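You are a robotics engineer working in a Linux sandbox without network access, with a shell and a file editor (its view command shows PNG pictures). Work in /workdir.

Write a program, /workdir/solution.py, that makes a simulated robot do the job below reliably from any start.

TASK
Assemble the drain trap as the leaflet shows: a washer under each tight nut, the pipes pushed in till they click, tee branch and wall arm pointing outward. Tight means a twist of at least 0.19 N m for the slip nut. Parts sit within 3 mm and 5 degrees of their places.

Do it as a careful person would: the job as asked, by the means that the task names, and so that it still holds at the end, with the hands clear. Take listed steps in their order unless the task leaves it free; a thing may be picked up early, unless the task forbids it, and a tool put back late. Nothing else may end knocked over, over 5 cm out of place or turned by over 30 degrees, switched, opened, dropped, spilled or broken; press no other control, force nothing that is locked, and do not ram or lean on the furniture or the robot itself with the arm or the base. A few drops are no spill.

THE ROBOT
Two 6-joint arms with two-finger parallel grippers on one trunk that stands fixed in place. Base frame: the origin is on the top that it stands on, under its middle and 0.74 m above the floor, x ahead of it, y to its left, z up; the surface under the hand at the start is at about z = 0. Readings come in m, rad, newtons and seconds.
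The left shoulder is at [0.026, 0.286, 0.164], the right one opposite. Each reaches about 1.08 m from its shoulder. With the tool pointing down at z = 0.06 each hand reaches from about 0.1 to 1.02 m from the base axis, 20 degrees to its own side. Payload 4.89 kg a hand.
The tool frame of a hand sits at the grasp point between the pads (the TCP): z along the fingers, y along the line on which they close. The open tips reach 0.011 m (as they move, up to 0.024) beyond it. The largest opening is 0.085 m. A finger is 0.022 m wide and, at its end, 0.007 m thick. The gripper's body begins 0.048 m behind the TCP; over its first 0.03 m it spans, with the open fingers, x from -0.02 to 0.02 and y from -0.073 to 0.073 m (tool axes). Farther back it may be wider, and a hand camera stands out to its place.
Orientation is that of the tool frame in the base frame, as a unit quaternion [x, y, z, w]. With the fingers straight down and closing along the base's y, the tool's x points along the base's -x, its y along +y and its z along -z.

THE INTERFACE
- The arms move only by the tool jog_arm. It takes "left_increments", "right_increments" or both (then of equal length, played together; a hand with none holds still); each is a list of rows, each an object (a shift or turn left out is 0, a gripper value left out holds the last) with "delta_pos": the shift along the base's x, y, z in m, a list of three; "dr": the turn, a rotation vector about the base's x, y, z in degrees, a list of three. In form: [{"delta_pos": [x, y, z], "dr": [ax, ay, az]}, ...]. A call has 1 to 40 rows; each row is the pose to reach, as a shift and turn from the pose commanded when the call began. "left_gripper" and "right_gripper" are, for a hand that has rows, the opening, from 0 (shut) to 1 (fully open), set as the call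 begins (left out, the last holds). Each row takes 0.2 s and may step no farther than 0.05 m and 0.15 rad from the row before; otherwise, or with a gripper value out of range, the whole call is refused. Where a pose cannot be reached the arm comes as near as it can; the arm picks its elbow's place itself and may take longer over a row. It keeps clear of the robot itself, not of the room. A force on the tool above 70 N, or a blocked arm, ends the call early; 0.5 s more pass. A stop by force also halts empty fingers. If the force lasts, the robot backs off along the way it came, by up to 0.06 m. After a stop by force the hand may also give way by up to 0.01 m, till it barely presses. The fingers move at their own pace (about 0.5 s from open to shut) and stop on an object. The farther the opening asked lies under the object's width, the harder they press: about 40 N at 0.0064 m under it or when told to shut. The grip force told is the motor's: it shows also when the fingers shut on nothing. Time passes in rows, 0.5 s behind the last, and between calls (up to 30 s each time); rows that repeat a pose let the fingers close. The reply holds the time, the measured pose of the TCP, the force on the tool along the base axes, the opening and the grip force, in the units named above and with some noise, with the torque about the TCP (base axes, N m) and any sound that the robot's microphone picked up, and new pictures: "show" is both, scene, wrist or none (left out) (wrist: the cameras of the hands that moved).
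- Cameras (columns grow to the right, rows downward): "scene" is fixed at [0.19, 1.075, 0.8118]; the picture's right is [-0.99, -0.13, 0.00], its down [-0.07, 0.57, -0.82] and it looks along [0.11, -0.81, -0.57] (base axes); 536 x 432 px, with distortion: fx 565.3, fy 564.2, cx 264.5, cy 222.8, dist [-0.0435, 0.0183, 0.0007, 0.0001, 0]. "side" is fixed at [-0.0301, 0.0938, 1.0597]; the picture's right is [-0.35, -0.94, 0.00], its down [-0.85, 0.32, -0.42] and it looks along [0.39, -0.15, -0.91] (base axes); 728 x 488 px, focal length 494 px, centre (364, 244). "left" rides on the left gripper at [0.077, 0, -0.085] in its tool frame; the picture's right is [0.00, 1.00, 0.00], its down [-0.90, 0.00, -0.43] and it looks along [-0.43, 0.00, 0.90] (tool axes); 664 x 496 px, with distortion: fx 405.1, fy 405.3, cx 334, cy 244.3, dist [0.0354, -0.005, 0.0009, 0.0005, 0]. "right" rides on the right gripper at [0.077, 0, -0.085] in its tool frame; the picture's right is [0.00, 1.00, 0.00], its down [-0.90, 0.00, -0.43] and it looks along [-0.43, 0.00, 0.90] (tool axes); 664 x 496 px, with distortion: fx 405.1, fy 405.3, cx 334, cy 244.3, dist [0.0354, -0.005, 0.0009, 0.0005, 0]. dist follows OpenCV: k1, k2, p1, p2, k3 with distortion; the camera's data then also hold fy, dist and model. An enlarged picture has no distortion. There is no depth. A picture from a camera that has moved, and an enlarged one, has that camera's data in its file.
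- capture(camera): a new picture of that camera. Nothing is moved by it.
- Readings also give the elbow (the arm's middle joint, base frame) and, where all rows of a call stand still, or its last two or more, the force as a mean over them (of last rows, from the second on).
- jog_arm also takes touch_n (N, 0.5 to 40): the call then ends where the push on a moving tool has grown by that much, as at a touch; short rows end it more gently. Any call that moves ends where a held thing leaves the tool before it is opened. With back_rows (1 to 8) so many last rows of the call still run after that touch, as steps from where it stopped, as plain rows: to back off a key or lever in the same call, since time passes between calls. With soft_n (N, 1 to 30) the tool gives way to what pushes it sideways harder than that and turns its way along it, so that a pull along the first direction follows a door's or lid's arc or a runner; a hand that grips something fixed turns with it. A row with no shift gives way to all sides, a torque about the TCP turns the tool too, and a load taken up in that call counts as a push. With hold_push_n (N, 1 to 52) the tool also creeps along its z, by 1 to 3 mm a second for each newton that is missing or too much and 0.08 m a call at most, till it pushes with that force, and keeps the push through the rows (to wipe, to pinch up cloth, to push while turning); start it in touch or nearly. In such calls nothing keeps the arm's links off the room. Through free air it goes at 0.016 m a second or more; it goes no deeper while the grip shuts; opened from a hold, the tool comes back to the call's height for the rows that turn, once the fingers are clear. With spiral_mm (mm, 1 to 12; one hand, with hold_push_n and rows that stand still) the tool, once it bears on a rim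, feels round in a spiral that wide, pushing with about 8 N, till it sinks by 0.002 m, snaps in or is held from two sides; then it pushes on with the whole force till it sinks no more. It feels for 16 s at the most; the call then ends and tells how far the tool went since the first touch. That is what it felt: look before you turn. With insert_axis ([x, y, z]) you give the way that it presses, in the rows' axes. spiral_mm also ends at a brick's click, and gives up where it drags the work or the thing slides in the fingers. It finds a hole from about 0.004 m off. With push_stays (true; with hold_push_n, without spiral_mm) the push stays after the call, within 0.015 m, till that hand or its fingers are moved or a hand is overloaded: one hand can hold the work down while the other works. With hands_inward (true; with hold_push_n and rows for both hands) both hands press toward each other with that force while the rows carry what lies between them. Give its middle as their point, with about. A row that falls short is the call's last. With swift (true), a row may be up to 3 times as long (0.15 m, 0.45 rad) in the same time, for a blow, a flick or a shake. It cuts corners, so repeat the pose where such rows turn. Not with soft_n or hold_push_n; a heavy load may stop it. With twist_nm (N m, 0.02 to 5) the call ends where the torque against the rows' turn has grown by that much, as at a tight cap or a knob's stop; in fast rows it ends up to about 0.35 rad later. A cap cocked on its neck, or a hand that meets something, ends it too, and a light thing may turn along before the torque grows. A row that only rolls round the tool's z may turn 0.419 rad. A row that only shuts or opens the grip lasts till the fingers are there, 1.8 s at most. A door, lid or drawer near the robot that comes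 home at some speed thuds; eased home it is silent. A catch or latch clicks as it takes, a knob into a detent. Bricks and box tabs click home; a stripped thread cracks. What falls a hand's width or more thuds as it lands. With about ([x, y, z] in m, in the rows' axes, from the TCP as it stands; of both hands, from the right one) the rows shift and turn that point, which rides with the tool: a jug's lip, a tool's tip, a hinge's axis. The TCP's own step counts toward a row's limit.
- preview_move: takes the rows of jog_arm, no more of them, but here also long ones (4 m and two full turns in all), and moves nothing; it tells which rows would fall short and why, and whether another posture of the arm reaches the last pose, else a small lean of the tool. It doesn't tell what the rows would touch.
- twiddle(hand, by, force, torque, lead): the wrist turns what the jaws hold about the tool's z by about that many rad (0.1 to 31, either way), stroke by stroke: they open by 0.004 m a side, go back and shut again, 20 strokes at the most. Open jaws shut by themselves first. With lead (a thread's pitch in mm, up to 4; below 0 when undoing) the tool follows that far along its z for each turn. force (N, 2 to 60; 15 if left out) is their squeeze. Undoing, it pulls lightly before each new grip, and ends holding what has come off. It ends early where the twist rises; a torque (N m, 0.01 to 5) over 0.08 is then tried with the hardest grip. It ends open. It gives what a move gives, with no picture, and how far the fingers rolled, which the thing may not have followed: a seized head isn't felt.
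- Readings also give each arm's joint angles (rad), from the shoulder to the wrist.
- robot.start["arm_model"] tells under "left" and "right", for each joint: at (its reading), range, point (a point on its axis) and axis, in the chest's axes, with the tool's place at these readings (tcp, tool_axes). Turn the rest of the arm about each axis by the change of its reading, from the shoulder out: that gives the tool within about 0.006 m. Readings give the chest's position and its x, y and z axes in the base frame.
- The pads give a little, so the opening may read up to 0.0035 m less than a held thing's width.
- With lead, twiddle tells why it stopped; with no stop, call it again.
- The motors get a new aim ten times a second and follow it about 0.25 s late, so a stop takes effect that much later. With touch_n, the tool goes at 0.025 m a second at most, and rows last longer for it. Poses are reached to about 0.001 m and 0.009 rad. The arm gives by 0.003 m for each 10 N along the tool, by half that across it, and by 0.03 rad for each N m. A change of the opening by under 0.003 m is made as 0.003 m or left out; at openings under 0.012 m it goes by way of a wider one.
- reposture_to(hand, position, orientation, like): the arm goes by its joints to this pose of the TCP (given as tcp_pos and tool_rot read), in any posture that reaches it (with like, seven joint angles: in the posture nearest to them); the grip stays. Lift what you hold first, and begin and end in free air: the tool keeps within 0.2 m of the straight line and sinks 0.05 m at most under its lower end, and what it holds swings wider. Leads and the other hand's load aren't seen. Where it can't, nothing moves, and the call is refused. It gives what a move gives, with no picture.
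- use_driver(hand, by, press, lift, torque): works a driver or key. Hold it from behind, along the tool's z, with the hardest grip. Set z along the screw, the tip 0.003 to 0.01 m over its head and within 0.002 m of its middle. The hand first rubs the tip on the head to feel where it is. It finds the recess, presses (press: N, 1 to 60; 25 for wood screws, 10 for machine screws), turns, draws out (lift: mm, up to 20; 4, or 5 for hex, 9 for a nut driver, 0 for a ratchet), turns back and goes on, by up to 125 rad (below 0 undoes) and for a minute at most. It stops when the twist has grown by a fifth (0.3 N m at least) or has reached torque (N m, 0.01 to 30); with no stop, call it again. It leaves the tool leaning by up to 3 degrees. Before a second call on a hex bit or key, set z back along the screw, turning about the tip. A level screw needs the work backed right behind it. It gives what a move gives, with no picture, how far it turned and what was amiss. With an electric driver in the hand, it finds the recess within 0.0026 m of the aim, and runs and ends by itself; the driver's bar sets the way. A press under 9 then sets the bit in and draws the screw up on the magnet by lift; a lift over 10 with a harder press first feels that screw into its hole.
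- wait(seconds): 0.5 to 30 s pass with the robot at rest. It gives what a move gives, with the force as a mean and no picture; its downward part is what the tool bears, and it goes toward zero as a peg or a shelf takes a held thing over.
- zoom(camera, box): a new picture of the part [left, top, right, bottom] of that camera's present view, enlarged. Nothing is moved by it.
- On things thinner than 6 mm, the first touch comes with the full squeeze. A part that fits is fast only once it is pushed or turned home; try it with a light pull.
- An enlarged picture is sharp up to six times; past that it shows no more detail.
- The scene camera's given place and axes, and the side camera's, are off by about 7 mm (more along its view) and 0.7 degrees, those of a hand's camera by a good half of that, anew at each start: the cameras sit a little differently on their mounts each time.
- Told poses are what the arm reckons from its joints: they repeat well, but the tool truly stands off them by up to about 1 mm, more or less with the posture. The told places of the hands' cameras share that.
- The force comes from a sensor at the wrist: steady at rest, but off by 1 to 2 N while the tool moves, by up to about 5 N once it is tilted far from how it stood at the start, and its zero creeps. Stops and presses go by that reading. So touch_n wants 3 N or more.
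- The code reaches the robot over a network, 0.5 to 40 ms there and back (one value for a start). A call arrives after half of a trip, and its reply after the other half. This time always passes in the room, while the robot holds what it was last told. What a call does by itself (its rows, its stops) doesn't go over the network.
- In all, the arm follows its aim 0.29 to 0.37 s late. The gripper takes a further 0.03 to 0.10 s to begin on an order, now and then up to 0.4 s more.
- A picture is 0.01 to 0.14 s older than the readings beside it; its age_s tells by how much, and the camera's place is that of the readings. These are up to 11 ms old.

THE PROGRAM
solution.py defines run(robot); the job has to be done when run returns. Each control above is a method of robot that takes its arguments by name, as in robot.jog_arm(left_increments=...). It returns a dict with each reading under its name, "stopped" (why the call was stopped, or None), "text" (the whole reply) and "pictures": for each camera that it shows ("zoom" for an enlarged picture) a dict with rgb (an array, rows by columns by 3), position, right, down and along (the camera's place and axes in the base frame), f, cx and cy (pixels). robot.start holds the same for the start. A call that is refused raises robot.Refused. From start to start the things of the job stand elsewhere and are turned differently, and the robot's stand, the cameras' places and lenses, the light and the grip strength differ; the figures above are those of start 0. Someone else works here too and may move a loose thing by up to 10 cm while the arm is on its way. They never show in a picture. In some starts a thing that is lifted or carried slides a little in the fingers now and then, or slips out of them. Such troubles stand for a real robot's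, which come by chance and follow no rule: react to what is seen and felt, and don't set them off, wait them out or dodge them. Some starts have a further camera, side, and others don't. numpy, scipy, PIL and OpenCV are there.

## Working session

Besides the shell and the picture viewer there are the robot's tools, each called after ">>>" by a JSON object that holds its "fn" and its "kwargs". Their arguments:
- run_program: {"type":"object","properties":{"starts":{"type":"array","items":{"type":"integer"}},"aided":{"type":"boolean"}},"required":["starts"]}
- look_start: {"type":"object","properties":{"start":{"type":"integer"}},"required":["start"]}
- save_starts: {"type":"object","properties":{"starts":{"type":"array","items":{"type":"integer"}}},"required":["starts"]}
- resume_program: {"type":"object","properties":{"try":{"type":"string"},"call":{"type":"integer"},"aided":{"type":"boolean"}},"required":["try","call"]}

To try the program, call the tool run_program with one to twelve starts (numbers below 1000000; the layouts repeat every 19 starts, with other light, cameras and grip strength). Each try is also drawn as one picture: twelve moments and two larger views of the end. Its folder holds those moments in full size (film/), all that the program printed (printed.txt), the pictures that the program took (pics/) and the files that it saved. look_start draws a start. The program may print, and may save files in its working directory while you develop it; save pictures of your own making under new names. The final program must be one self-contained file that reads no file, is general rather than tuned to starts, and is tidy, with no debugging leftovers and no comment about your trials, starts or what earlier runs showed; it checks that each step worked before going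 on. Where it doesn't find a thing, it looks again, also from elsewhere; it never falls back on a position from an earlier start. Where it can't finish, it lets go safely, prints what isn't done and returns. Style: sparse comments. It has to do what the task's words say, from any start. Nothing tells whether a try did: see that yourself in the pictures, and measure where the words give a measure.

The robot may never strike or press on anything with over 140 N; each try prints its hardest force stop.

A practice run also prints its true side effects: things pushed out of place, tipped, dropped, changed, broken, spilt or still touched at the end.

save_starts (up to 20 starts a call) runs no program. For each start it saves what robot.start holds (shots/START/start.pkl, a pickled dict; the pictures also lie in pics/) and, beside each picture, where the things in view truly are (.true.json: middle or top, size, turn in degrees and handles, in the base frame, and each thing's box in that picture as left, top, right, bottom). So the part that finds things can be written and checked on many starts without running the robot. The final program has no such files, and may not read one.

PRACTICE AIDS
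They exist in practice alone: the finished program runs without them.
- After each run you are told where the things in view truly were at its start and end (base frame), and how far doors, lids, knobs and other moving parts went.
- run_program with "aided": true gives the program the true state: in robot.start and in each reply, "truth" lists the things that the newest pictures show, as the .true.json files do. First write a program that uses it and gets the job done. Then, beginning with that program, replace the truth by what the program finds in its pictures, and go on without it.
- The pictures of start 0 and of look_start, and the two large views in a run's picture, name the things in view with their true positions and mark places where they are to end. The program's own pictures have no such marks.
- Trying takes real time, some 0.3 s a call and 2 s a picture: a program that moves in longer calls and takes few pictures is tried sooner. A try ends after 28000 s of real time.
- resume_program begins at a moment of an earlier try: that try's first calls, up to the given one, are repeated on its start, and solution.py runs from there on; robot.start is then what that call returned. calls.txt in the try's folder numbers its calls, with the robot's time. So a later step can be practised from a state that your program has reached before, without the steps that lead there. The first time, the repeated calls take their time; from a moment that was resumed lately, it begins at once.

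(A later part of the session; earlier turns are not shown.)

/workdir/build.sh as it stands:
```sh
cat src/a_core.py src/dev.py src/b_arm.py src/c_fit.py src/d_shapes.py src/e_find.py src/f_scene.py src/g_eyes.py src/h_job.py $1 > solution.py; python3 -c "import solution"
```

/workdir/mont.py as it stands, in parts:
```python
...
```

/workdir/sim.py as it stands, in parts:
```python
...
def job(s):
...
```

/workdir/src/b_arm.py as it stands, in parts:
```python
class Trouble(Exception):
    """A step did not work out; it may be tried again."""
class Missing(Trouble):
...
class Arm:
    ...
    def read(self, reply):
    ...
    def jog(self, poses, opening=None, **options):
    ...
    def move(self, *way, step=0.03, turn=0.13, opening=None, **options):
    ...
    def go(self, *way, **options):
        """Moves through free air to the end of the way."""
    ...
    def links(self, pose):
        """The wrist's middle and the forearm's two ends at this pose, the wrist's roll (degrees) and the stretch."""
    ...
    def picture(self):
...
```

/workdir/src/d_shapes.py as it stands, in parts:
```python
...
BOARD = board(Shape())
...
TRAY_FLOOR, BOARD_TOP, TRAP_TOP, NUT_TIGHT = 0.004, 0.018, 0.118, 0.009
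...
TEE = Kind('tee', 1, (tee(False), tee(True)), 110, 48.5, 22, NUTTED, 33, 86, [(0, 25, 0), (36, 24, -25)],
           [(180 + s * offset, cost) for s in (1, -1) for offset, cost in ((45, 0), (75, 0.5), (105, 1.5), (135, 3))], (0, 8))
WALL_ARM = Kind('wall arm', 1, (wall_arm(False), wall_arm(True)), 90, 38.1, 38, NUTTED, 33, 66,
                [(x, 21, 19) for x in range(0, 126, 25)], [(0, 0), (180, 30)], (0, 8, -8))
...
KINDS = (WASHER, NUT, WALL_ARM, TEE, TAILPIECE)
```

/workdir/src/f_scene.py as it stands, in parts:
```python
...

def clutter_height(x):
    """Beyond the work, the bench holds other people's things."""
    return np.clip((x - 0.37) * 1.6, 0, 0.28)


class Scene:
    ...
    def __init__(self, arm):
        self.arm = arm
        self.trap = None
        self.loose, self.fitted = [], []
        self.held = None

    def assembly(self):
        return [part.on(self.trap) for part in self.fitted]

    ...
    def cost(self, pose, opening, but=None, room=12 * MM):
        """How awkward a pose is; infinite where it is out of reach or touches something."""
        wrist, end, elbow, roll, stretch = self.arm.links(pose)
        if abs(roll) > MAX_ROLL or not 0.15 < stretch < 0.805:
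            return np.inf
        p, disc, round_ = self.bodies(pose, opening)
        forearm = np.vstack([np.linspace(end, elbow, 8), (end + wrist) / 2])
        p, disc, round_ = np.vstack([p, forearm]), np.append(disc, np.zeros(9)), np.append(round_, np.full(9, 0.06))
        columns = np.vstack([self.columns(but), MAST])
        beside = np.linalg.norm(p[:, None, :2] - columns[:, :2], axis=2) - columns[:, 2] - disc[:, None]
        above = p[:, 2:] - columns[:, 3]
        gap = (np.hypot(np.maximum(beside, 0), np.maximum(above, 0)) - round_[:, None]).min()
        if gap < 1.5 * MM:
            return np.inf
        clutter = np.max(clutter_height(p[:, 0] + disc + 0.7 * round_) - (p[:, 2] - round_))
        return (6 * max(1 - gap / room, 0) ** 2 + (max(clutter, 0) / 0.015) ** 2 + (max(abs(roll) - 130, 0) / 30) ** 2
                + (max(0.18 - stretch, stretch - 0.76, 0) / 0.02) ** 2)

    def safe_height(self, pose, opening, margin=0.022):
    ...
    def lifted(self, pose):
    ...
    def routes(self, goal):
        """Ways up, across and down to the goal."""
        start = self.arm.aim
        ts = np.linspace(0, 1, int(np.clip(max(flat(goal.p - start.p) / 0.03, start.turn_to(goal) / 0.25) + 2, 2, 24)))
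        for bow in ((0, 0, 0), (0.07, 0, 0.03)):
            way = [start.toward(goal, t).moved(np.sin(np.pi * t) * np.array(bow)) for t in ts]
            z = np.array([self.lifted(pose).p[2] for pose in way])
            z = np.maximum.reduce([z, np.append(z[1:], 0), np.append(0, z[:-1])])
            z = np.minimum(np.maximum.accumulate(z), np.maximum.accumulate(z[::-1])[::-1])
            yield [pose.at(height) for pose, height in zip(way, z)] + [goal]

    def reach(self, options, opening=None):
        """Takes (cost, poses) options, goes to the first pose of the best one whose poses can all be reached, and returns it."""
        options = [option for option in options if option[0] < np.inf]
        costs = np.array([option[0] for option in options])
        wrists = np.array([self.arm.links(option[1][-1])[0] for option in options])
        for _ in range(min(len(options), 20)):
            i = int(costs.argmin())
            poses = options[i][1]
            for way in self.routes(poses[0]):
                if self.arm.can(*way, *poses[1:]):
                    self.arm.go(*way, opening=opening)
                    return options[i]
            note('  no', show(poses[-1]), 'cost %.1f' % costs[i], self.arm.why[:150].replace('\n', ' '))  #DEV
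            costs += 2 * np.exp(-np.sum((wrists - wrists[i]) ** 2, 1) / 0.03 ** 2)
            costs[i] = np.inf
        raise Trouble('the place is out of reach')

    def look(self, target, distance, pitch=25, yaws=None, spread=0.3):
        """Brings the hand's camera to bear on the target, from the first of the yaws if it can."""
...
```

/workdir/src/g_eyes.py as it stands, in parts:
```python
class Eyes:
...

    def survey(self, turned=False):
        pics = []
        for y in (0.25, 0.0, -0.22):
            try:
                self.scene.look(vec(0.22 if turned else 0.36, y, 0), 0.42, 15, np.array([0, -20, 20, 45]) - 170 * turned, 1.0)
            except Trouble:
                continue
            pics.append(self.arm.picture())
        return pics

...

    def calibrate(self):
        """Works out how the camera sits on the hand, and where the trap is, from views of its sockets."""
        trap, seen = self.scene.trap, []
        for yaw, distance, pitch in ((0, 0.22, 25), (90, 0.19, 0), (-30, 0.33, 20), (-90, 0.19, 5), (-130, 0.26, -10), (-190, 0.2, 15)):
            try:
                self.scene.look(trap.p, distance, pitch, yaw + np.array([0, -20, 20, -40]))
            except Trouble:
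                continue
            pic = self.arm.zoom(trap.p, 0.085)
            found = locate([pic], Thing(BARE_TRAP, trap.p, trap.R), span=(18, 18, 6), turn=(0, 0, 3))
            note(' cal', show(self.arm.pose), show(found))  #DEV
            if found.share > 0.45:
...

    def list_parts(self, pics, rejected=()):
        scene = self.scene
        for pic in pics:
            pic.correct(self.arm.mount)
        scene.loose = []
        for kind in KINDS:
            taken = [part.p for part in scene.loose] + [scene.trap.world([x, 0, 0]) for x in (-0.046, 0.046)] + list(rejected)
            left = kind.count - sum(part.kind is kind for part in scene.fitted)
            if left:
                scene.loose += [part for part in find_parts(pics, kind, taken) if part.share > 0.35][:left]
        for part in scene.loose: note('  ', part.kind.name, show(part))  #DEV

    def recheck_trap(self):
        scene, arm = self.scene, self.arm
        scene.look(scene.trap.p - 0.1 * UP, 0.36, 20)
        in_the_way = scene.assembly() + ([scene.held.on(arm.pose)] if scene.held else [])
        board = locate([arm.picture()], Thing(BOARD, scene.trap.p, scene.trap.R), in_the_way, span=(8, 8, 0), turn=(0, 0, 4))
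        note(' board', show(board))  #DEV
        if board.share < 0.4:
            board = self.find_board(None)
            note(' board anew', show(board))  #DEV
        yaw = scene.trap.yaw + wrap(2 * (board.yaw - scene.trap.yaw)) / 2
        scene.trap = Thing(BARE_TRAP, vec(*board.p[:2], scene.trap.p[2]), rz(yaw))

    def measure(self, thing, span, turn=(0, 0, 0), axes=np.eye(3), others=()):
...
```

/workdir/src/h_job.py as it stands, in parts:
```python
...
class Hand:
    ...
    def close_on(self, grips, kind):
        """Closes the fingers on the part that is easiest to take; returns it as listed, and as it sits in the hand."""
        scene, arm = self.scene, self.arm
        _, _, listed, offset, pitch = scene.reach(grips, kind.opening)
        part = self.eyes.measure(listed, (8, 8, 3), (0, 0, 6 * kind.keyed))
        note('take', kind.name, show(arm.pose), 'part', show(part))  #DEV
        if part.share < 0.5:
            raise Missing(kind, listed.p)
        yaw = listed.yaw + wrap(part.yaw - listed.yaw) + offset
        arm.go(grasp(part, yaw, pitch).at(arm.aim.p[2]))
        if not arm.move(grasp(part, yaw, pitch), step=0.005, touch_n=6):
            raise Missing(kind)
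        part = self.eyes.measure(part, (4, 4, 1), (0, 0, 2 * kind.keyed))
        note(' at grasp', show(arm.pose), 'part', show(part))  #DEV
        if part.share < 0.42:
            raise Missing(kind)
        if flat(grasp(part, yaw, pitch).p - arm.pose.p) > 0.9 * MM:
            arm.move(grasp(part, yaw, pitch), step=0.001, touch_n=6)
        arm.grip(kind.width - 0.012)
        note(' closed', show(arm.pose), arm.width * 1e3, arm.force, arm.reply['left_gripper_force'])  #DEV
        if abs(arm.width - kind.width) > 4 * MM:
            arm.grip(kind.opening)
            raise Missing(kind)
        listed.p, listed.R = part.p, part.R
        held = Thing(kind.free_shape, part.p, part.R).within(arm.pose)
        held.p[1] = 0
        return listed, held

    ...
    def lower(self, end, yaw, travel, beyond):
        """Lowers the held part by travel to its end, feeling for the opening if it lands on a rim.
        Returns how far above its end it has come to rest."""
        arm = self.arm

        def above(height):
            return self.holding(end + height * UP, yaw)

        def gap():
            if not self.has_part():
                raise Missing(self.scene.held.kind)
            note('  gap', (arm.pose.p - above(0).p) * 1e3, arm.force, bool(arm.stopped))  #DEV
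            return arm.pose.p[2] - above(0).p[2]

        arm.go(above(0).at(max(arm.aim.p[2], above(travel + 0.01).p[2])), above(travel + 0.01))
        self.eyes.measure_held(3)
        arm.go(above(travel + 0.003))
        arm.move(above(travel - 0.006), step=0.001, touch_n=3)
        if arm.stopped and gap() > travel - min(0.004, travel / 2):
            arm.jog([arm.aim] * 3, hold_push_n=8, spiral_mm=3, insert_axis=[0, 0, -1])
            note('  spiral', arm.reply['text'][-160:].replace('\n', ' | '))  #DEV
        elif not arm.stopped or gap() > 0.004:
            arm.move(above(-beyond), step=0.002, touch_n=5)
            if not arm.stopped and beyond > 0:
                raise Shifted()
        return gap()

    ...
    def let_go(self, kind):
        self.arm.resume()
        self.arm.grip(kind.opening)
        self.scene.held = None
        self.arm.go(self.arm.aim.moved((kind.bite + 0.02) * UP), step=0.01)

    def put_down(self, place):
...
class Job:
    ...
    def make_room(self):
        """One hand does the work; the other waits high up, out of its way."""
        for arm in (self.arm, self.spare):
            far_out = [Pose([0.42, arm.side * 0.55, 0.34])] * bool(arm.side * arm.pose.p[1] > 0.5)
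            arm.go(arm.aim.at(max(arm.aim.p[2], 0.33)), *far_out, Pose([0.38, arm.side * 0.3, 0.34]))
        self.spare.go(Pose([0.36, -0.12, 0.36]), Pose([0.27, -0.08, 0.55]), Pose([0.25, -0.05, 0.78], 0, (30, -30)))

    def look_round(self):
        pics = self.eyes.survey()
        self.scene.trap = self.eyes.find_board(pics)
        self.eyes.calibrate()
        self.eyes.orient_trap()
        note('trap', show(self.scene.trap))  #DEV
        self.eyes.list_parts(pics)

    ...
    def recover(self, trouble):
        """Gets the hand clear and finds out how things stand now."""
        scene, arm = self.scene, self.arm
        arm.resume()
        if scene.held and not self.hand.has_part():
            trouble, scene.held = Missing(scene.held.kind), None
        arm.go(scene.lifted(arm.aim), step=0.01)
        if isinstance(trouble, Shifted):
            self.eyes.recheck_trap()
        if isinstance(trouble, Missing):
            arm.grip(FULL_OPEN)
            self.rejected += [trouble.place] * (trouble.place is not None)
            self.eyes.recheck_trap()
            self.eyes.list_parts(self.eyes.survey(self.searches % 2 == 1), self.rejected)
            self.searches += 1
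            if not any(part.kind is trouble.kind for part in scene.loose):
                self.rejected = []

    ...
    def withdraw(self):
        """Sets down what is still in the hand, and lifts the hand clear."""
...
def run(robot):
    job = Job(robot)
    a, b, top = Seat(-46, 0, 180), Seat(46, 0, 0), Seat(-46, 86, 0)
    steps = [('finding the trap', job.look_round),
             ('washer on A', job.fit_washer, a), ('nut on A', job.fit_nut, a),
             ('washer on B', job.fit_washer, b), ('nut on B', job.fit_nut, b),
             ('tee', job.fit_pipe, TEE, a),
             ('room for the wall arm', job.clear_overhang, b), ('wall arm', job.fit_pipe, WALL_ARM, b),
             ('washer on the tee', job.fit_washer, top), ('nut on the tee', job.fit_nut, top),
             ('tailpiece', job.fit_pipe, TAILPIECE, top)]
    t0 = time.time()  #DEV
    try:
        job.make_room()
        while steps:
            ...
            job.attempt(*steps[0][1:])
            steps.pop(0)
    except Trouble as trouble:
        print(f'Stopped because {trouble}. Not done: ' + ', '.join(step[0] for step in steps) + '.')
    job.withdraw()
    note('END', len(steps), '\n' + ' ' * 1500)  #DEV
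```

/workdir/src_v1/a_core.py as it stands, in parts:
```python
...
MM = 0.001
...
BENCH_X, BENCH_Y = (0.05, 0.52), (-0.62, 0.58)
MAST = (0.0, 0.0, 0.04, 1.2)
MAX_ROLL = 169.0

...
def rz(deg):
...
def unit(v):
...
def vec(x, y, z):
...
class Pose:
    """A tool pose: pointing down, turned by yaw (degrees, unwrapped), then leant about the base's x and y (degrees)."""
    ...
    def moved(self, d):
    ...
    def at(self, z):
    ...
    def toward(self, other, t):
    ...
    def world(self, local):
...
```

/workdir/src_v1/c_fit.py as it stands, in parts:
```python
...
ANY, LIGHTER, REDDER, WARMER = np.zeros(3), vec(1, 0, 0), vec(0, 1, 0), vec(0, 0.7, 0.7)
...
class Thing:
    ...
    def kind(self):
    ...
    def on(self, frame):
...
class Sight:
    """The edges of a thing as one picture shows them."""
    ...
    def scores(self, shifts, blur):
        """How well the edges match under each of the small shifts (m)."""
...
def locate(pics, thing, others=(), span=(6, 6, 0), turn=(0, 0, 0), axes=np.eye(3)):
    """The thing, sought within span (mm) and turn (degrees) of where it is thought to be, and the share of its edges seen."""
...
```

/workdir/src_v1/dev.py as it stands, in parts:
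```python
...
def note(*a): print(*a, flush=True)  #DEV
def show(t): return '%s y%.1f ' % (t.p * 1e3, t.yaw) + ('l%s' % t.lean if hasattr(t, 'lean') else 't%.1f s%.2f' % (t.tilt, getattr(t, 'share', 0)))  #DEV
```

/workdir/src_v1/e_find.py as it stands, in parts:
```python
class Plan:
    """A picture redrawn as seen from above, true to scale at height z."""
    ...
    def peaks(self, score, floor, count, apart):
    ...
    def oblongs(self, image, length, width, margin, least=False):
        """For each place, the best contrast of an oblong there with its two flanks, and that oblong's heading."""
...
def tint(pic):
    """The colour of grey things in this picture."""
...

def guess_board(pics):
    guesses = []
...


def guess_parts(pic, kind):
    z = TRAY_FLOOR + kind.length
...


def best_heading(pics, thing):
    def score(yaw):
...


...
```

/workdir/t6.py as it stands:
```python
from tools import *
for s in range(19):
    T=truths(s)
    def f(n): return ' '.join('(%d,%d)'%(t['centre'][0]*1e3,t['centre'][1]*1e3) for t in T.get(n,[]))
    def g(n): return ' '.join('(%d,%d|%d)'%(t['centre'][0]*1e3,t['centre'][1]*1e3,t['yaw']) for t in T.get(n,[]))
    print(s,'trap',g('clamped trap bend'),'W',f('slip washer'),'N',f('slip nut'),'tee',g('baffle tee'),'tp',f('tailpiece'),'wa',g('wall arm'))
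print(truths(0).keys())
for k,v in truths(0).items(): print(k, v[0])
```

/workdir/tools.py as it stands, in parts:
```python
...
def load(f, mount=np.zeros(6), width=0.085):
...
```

```bash
cd /workdir && python3 mont.py m1.png 2 800 shots/12/pics/000_scene.png shots/12/pics/000_side.png shots/13/pics/000_scene.png shots/4/pics/000_scene.png; ls shots/12/pics shots/13/pics; python3 t6.py | cut -c1-220
```

```text
shots/12/pics:
000_left.json
000_left.png
000_left.true.json
000_right.json
000_right.png
000_right.true.json
000_scene.json
000_scene.png
000_scene.true.json
000_side.json
000_side.png
000_side.true.json

shots/13/pics:
000_left.json
000_left.png
000_left.true.json
000_right.json
000_right.png
000_right.true.json
000_scene.json
000_scene.png
000_scene.true.json
000_side.json
000_side.png
000_side.true.json
0 trap (221,-11|-31) W (251,341) (248,269) (245,197) N (228,-259) (245,-337) (261,-414) tee (343,299|-92) tp (338,195) wa (334,-306|-78)
1 trap (304,-2|84) W (225,329) (222,257) (220,185) N (214,-226) (231,-303) (248,-380) tee (316,288|-92) tp (313,184) wa (320,-271|-77)
2 trap (252,-9|80) W (231,332) (243,261) (255,190) N (242,-247) (244,-325) (247,-404) tee (329,310|-80) tp (346,207) wa (338,-310|-88)
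3 trap (264,-29|-13) W (231,330) (231,258) (230,186) N (244,-223) (229,-301) (213,-378) tee (324,291|-90) tp (323,187) wa (323,-307|-101)
4 trap (170,-90|1) W (197,277) (199,205) (201,133) N (201,-289) (206,-368) (212,-447) tee (291,241|-89) tp (294,138) wa (299,-349|-86)
5 trap (309,-4|-91) W (231,331) (226,259) (221,188) N (236,-244) (233,-323) (230,-402) tee (321,286|-94) tp (314,183) wa (327,-315|-92)
6 trap (212,-51|94) W (250,291) (250,219) (251,147) N (234,-249) (232,-328) (230,-407) tee (343,253|-90) tp (344,150) wa (326,-319|-92)
7 trap (186,-21|49) W (242,322) (242,250) (242,178) N (230,-236) (219,-314) (209,-392) tee (335,284|-90) tp (335,180) wa (314,-315|-98)
8 trap (218,-31|-140) W (217,327) (229,255) (241,184) N (259,-239) (253,-317) (247,-396) tee (315,304|-81) tp (332,202) wa (348,-312|-94)
9 trap (273,8|167) W (228,340) (228,268) (228,196) N (241,-251) (252,-329) (263,-408) tee (321,301|-90) tp (321,198) wa (343,-304|-82)
10 trap (264,-19|175) W (248,329) (248,257) (247,185) N (245,-241) (234,-319) (223,-398) tee (341,289|-91) tp (340,185) wa (329,-320|-98)
11 trap (186,-24|69) W (252,341) (255,269) (257,197) N (259,-233) (248,-311) (237,-390) tee (347,306|-88) tp (350,203) wa (343,-312|-98)
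12 trap (172,-64|61) W (181,276) (179,204) (178,132) N (191,-275) (199,-354) (208,-432) tee (273,236|-91) tp (271,132) wa (291,-332|-84)
13 trap (217,-81|-13) W (202,278) (207,206) (211,134) N (196,-271) (202,-350) (208,-428) tee (297,245|-87) tp (303,141) wa (295,-330|-86)
14 trap (194,-8|-99) W (236,328) (236,256) (236,184) N (244,-248) (231,-326) (219,-404) tee (329,289|-90) tp (329,186) wa (326,-329|-99)
15 trap (240,3|159) W (226,331) (234,259) (243,188) N (224,-249) (237,-327) (250,-405) tee (323,303|-83) tp (335,201) wa (328,-299|-81)
16 trap (187,-121|0) W (248,225) (243,153) (239,81) N (248,-298) (256,-376) (264,-455) tee (338,181|-94) tp (332,77) wa (348,-355|-84)
17 trap (227,-7|144) W (259,328) (256,256) (254,184) N (227,-218) (231,-297) (234,-376) tee (350,286|-92) tp (347,182) wa (324,-281|-88)
18 trap (231,-40|-81) W (225,322) (228,250) (231,179) N (232,-210) (233,-289) (233,-368) tee (320,287|-88) tp (323,184) wa (327,-277|-90)
dict_keys(['clamped trap bend', 'slip washer', 'slip nut', 'baffle tee', 'wall arm', 'tailpiece', 'blue work t-shirt', 'drain trap leaflet', 'slip washer tray', 'folded work t-shirt', 'shirt board'])
clamped trap bend {'name': 'clamped trap bend', 'centre': [0.221, -0.011, 0.059], 'size': [0.19, 0.15, 0.118], 'yaw': -31.0, 'tilt': 0, 'foot_top_z': [0.0, 0.118]}
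slip washer {'name': 'slip washer', 'centre': [0.251, 0.341, 0.009], 'size': [0.044, 0.044, 0.009], 'yaw': -92.0, 'tilt': 0, 'foot_top_z': [0.004, 0.013]}
slip nut {'name': 'slip nut', 'centre': [0.228, -0.259, 0.014], 'size': [0.057, 0.057, 0.02], 'yaw': -78.0, 'tilt': 0, 'foot_top_z': [0.004, 0.024]}
baffle tee {'name': 'baffle tee', 'centre': [0.343, 0.299, 0.059], 'size': [0.077, 0.05, 0.11], 'yaw': -92.0, 'tilt': 0, 'foot_top_z': [0.004, 0.114]}
wall arm {'name': 'wall arm', 'centre': [0.334, -0.306, 0.059], 'size': [0.154, 0.038, 0.109], 'yaw': -78.0, 'tilt': 0, 'foot_top_z': [0.004, 0.113]}
tailpiece {'name': 'tailpiece', 'centre': [0.338, 0.195, 0.047], 'size': [0.045, 0.045, 0.085], 'yaw': -92.0, 'tilt': 0, 'foot_top_z': [0.004, 0.089]}
blue work t-shirt {'name': 'blue work t-shirt', 'centre': [0.527, 0.099, 0.04], 'corners': [[0.417, 0.18, 0.014], [0.426, -0.005, 0.002], [0.613, 0.002, 0.012], [0.579, 0.195, 0.001]], 'top_z': 0.138, 'own_corners': [[0.
drain trap leaflet {'name': 'drain trap leaflet', 'centre': [0.525, -0.3, 0.133], 'size': [0.42, 0.193, 0.265], 'yaw': -90.0, 'tilt': 0, 'foot_top_z': [0.0, 0.265], 'box': [-8, 0, 96, 217]}
slip washer tray {'name': 'slip washer tray', 'centre': [0.296, 0.267, 0.015], 'size': [0.25, 0.2, 0.03], 'yaw': -92.0, 'tilt': 0, 'foot_top_z': [0.0, 0.03]}
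folded work t-shirt {'name': 'folded work t-shirt', 'centre': [0.529, -0.671, 0.037], 'size': [0.286, 0.372, 0.02], 'yaw': -89.0, 'tilt': 0, 'foot_top_z': [0.028, 0.047]}
shirt board {'name': 'shirt board', 'centre': [0.535, -0.667, 0.004], 'size': [0.31, 0.38, 0.008], 'yaw': -90.0, 'tilt': 0, 'foot_top_z': [0.0, 0.008]}
```

View /workdir/m1.png

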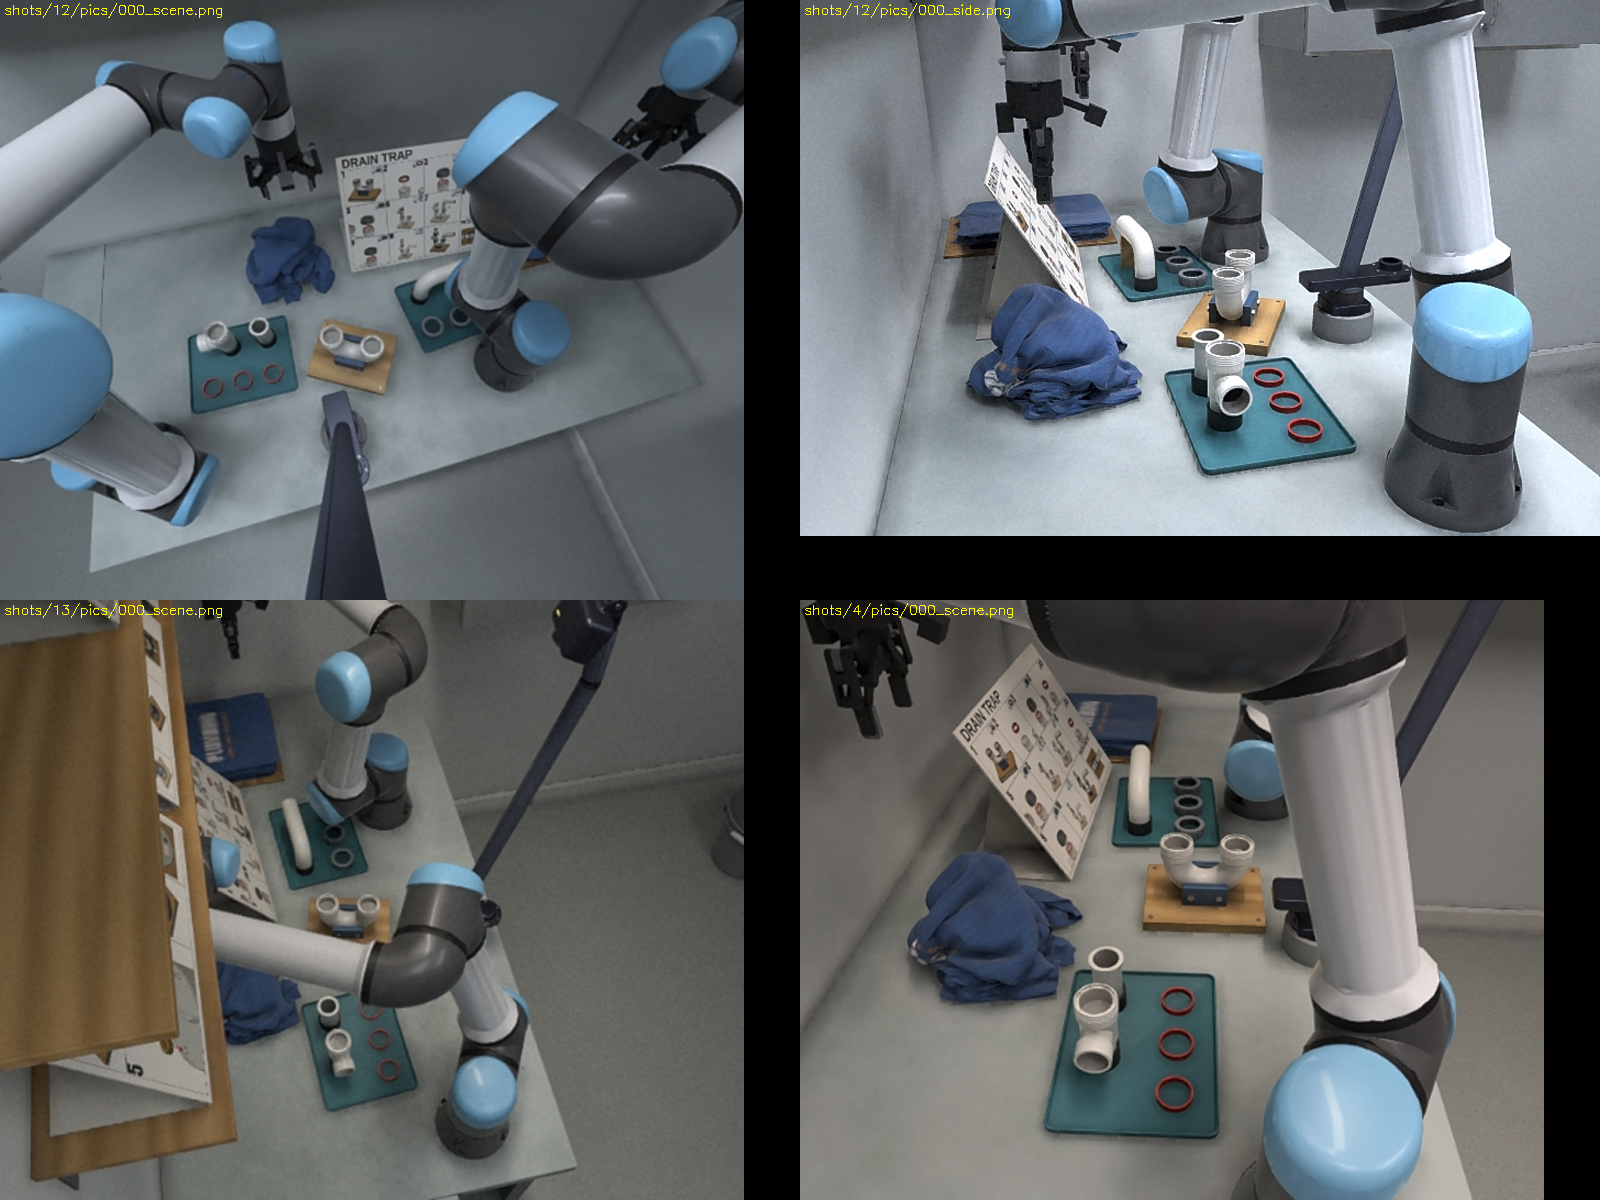

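```bash
cd /workdir && python3 - <<'EOF'
import re
def sub(f, a, b, n=1):
    s = open(f).read()
    assert s.count(a) >= 1, (f, a)
    open(f, 'w').write(s.replace(a, b, n))

sub('src/a_core.py', "MAST = (0.0, 0.0, 0.04, 1.2)\n", "MAST = [(0.0, 0.0, 0.04, 1.2), (0.04, 0.0, 0.04, 0.11)]\nOTHER_BASE = np.array([0.06, -0.42, 0.147])\nSHELF_X, SHELF_Z = 0.38, 0.635\n")

sub('src/f_scene.py', '''def clutter_height(x):''', '''def base_gap(pose):
    """How much room the hand has to spare beside the other arm's base."""
    balls = np.array([(0, 0, -20, 149), (0, 0, -100, 142), (0, 0, -180, 145), (0, 0, -242, 118),
                      (77, 0, -111, 101), (0, 70, -50, 120), (0, -70, -50, 120)]) * MM
    d = pose.world(balls[:, :3]) - OTHER_BASE
    return np.min(np.hypot(np.hypot(d[:, 0], d[:, 1]), np.maximum(d[:, 2], 0)) - balls[:, 3])


def clutter_height(x):''')
sub('src/f_scene.py', '''        self.held = None

    def assembly''', '''        self.held = None
        self.balked = []

    def assembly''')
sub('src/f_scene.py', '''        return (6 * max(1 - gap / room, 0) ** 2 + (max(clutter, 0) / 0.015) ** 2 + (max(abs(roll) - 130, 0) / 30) ** 2
                + (max(0.18 - stretch, stretch - 0.76, 0) / 0.02) ** 2)
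''', '''        shelf = max(min(joint[0] + 0.06 - SHELF_X, joint[2] + 0.06 - SHELF_Z) for joint in (wrist, end, elbow))
        excess = np.array([(room - gap) / (0.4 * room), clutter / 0.015, shelf / 0.01, (0.005 - base_gap(pose)) / 0.003,
                           (abs(roll) - 130) / 30, (0.18 - stretch) / 0.02, (stretch - 0.76) / 0.02])
        return np.sum(np.maximum(excess, 0) ** 2) + sum(8 * np.exp(-np.sum((wrist - w) ** 2) / 0.02 ** 2) for w in self.balked)
''')
sub('src/f_scene.py', "for bow in ((0, 0, 0), (0.07, 0, 0.03)):\n            way = [start.toward(goal, t).moved(np.sin(np.pi * t) * np.array(bow)) for t in ts]",
 "for bow in (0.0, 0.07):\n            way = [start.toward(goal, t).moved(vec(bow * np.sin(np.pi * t), 0, 0)) for t in ts]")
sub('src/f_scene.py', "range(min(len(options), 20))", "range(min(len(options), 30))")

s = open('src/e_find.py').read()
s = s[:s.index('def guess_board')] + '''def guess_board(pic):
    plan = Plan(pic, BOARD_TOP, 3 * MM)
    wood = np.clip((plan.image - tint(pic)) @ WARMER / 0.3, 0, 1) * plan.seen
    score, yaw = plan.oblongs(wood, 0.19, 0.15, 0.015)
    return [Thing(BOARD, vec(*p[:2], TRAP_TOP), rz(yaw[at])) for _, p, at in plan.peaks(score, 0.3, 2, 0.1)]


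''' + s[s.index('def guess_parts'):s.index('def best_heading')] + '''def best_heading(pic, thing):
    def score(yaw):
        return Sight(pic, Thing(thing.shape, thing.p, rz(yaw))).scores(np.zeros((1, 3)), 1.5 * MM)[0]
    return max(np.arange(0, 360, 6.0), key=score)


def rough_parts(pic, kind):
    """Things in the picture that may be parts of this kind."""
    for p, yaw in guess_parts(pic, kind):
        part = Thing(kind.shape, p, rz(yaw))
        if kind is WALL_ARM:
            part = locate([pic], part, span=(30, 6, 0), turn=(0, 0, 4), axes=part.R)
        part = locate([pic], part, span=(5, 5, 3), turn=(0, 0, 4 * (kind is WALL_ARM)))
        if kind is TEE and part.share > 0.25:
            part = locate([pic], Thing(kind.shape, part.p, rz(best_heading(pic, part))), span=(2, 2, 2), turn=(0, 0, 6))
        if part.share > 0.28:
            yield part


def in_line(eye, a, b):
    """Whether one place lies behind the other as seen from the eye."""
    return np.linalg.norm(np.cross(a - eye, unit(b - eye))) < 0.025
'''
open('src/e_find.py', 'w').write(s)

s = open('src/g_eyes.py').read()
s = s[:s.index('    def survey')] + '''    def survey(self, turned, places=(0.25, 0.0, -0.27)):
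        """Pictures of the bench, one after the other."""
        for y in places:
            try:
                self.scene.look(vec(0.24 if turned else 0.29, y, 0), 0.4, 15, np.array([0, -20, 20, 45]) - 170 * turned, 1.0)
            except Trouble:
                continue
            yield self.arm.picture()

    def find_board(self):
        for turned in (False, True):
            for pic in self.survey(turned, (-0.03, 0.2, -0.25)):
                for board in guess_board(pic):
                    board = locate([pic], board, self.scene.assembly(), span=(8, 8, 0), turn=(0, 0, 4))
                    note(' board found', show(board))  #DEV
                    if board.share > 0.3:
                        return board
        raise Trouble('the trap is not to be seen')

''' + s[s.index('    def calibrate'):s.index('    def list_parts')] + '''    def list_parts(self, turned=False, rejected=()):
        """Looks the bench over for the parts that are not yet fitted."""
        scene, seen = self.scene, []
        wanted = {kind: kind.count - sum(part.kind is kind for part in scene.fitted) for kind in KINDS}
        fixed = [scene.trap.world([x, 0, z]) for x in (-0.046, 0.046) for z in (-0.03, 0)] + [part.p for part in scene.assembly()]
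        for pic in self.survey(turned):
            rough = [part for kind in KINDS if wanted[kind] for part in rough_parts(pic, kind)]
            for part in sorted(rough, key=lambda part: -part.share):
                known = fixed + list(rejected) + [other.p for _, other in seen if other.share > 0.72]
                if not any(in_line(pic.p, p, part.p) for p in known):
                    seen.append((pic.p, self.measure(part, (3, 3, 3), (0, 0, 3 * part.kind.keyed))))
                    note('     ?', part.kind.name, show(part), show(seen[-1][1]))  #DEV
        scene.loose = []
        for eye, part in sorted(seen, key=lambda pair: -pair[1].share):
            if part.share > 0.45 and wanted[part.kind] and not any(in_line(eye, other.p, part.p) for other in scene.loose):
                scene.loose.append(part)
                wanted[part.kind] -= 1
        for part in scene.loose: note('  ', part.kind.name, show(part))  #DEV

''' + s[s.index('    def recheck_trap'):]
s = s.replace("self.find_board(None)", "self.find_board()").replace("(-30, 0.33, 20)", "(-30, 0.3, 20)")
open('src/g_eyes.py', 'w').write(s)

sub('src/h_job.py', '''        pics = self.eyes.survey()
        self.scene.trap = self.eyes.find_board(pics)''', '''        self.scene.trap = self.eyes.find_board()''')
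sub('src/h_job.py', "self.eyes.list_parts(pics)", "self.eyes.list_parts()")
sub('src/h_job.py', "self.eyes.list_parts(self.eyes.survey(self.searches % 2 == 1), self.rejected)", "self.eyes.list_parts(self.searches % 2 == 1, self.rejected)")
sub('src/h_job.py', '''            far_out = [Pose([0.42, arm.side * 0.55, 0.34])] * bool(arm.side * arm.pose.p[1] > 0.5)
            arm.go(arm.aim.at(max(arm.aim.p[2], 0.33)), *far_out, Pose([0.38, arm.side * 0.3, 0.34]))
        self.spare.go(Pose([0.36, -0.12, 0.36]), Pose([0.27, -0.08, 0.55]), Pose([0.25, -0.05, 0.78], 0, (30, -30)))''',
'''            far_out = [Pose([0.42, arm.side * 0.55, 0.32])] * bool(arm.side * arm.pose.p[1] > 0.5)
            arm.go(arm.aim.at(max(arm.aim.p[2], 0.315)), *far_out, Pose([0.36, arm.side * 0.3, 0.32]))
        self.spare.go(Pose([0.29, -0.1, 0.33]), Pose([0.26, -0.07, 0.55]), Pose([0.25, -0.05, 0.78], 0, (30, -30)))''')
sub('src/h_job.py', '''            raise Missing(kind)
        part = self.eyes.measure(part, (4, 4, 1)''', '''            raise Missing(kind)
        if np.linalg.norm(arm.pose.p - arm.aim.p) > 2.5 * MM:
            scene.balked.append(arm.links(arm.aim)[0])
            raise Trouble(f'the {kind.name} is out of reach')
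        part = self.eyes.measure(part, (4, 4, 1)''')
sub('src/h_job.py', '''        arm.move(above(travel - 0.006), step=0.001, touch_n=3)
        if arm.stopped and gap() > travel - min(0.004, travel / 2):
            arm.jog([arm.aim] * 3, hold_push_n=8, spiral_mm=3, insert_axis=[0, 0, -1])
''', '''        for touch in (3, 5):
            on_rim = not arm.move(above(travel - 0.006), step=0.001, touch_n=touch) and gap() > travel - min(0.004, travel / 2)
            if not on_rim:
                break
        if on_rim:
            arm.jog([arm.aim] * 3, hold_push_n=8, spiral_mm=3, insert_axis=[0, 0, -1])
            arm.move(above(0).moved(arm.pose.p - above(0).p), turn=0.02)
''')
sub('src/h_job.py', '''        scene.held = None
        arm.move(arm.aim.at(max(arm.aim.p[2], 0.36)), step=0.015)''', '''        scene.held = None
        arm.go(scene.lifted(arm.aim), step=0.01)
        scene.reach([(abs(yaw - arm.aim.yaw), [Pose([0.3, 0.2, 0.31], yaw)]) for yaw in range(-180, 91, 30)])''')
sub('src/h_job.py', '''    job.withdraw()
''', '''    try:
        job.withdraw()
    except Trouble as trouble:
        print(f'The hand is not back at its resting place because {trouble}.')
''')
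sub('src/f_scene.py', '''        return [part.on(self.trap) for part in self.fitted]''', '''        return [part.on(self.trap) for part in self.fitted]''')
EOF
bash build.sh; cat > t12.py <<'EOF'
from sim import *
for s in range(19):
    r=pickle.load(open(f'shots/{s}/start.pkl','rb'))
    print(s, r['left_tcp_pos'], r['right_tcp_pos'])
EOF
python3 t12.py
```

```text
0 [0.5374, 0.1606, 0.3208] [0.5916, -0.3869, 0.3445]
1 [0.5643, 0.2379, 0.332] [0.6322, -0.3682, 0.322]
2 [0.5262, 0.1937, 0.3596] [0.4342, -0.1922, 0.3665]
3 [0.5278, 0.1901, 0.2613] [0.6062, -0.3368, 0.3069]
4 [0.5612, 0.0034, 0.351] [0.4411, -0.3468, 0.3591]
5 [0.5366, 0.1623, 0.3549] [0.4919, -0.2699, 0.3617]
6 [0.5351, 0.1689, 0.3339] [0.5291, -0.4278, 0.2702]
7 [0.5369, 0.1643, 0.3359] [0.6171, -0.2789, 0.3401]
8 [0.5488, 0.1178, 0.341] [0.4943, -0.2653, 0.3565]
9 [0.5308, 0.1834, 0.3408] [0.68, -0.3417, 0.2739]
10 [0.5883, 0.1416, 0.3236] [0.5049, -0.2455, 0.332]
11 [0.5237, 0.1992, 0.2967] [0.4895, -0.2741, 0.33]
12 [0.4748, -0.0102, 0.2807] [0.3393, -0.7174, 0.326]
13 [0.561, 0.0085, 0.3174] [0.3641, -0.7184, 0.3447]
14 [0.6414, 0.2334, 0.2631] [0.5907, -0.3396, 0.322]
15 [0.5736, 0.2252, 0.2862] [0.4922, -0.269, 0.2707]
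16 [0.5588, -0.0509, 0.3165] [0.4877, -0.6346, 0.3365]
17 [0.5325, 0.1763, 0.3536] [0.5261, -0.1947, 0.3535]
18 [0.5452, 0.1299, 0.2622] [0.5736, -0.2881, 0.297]
```

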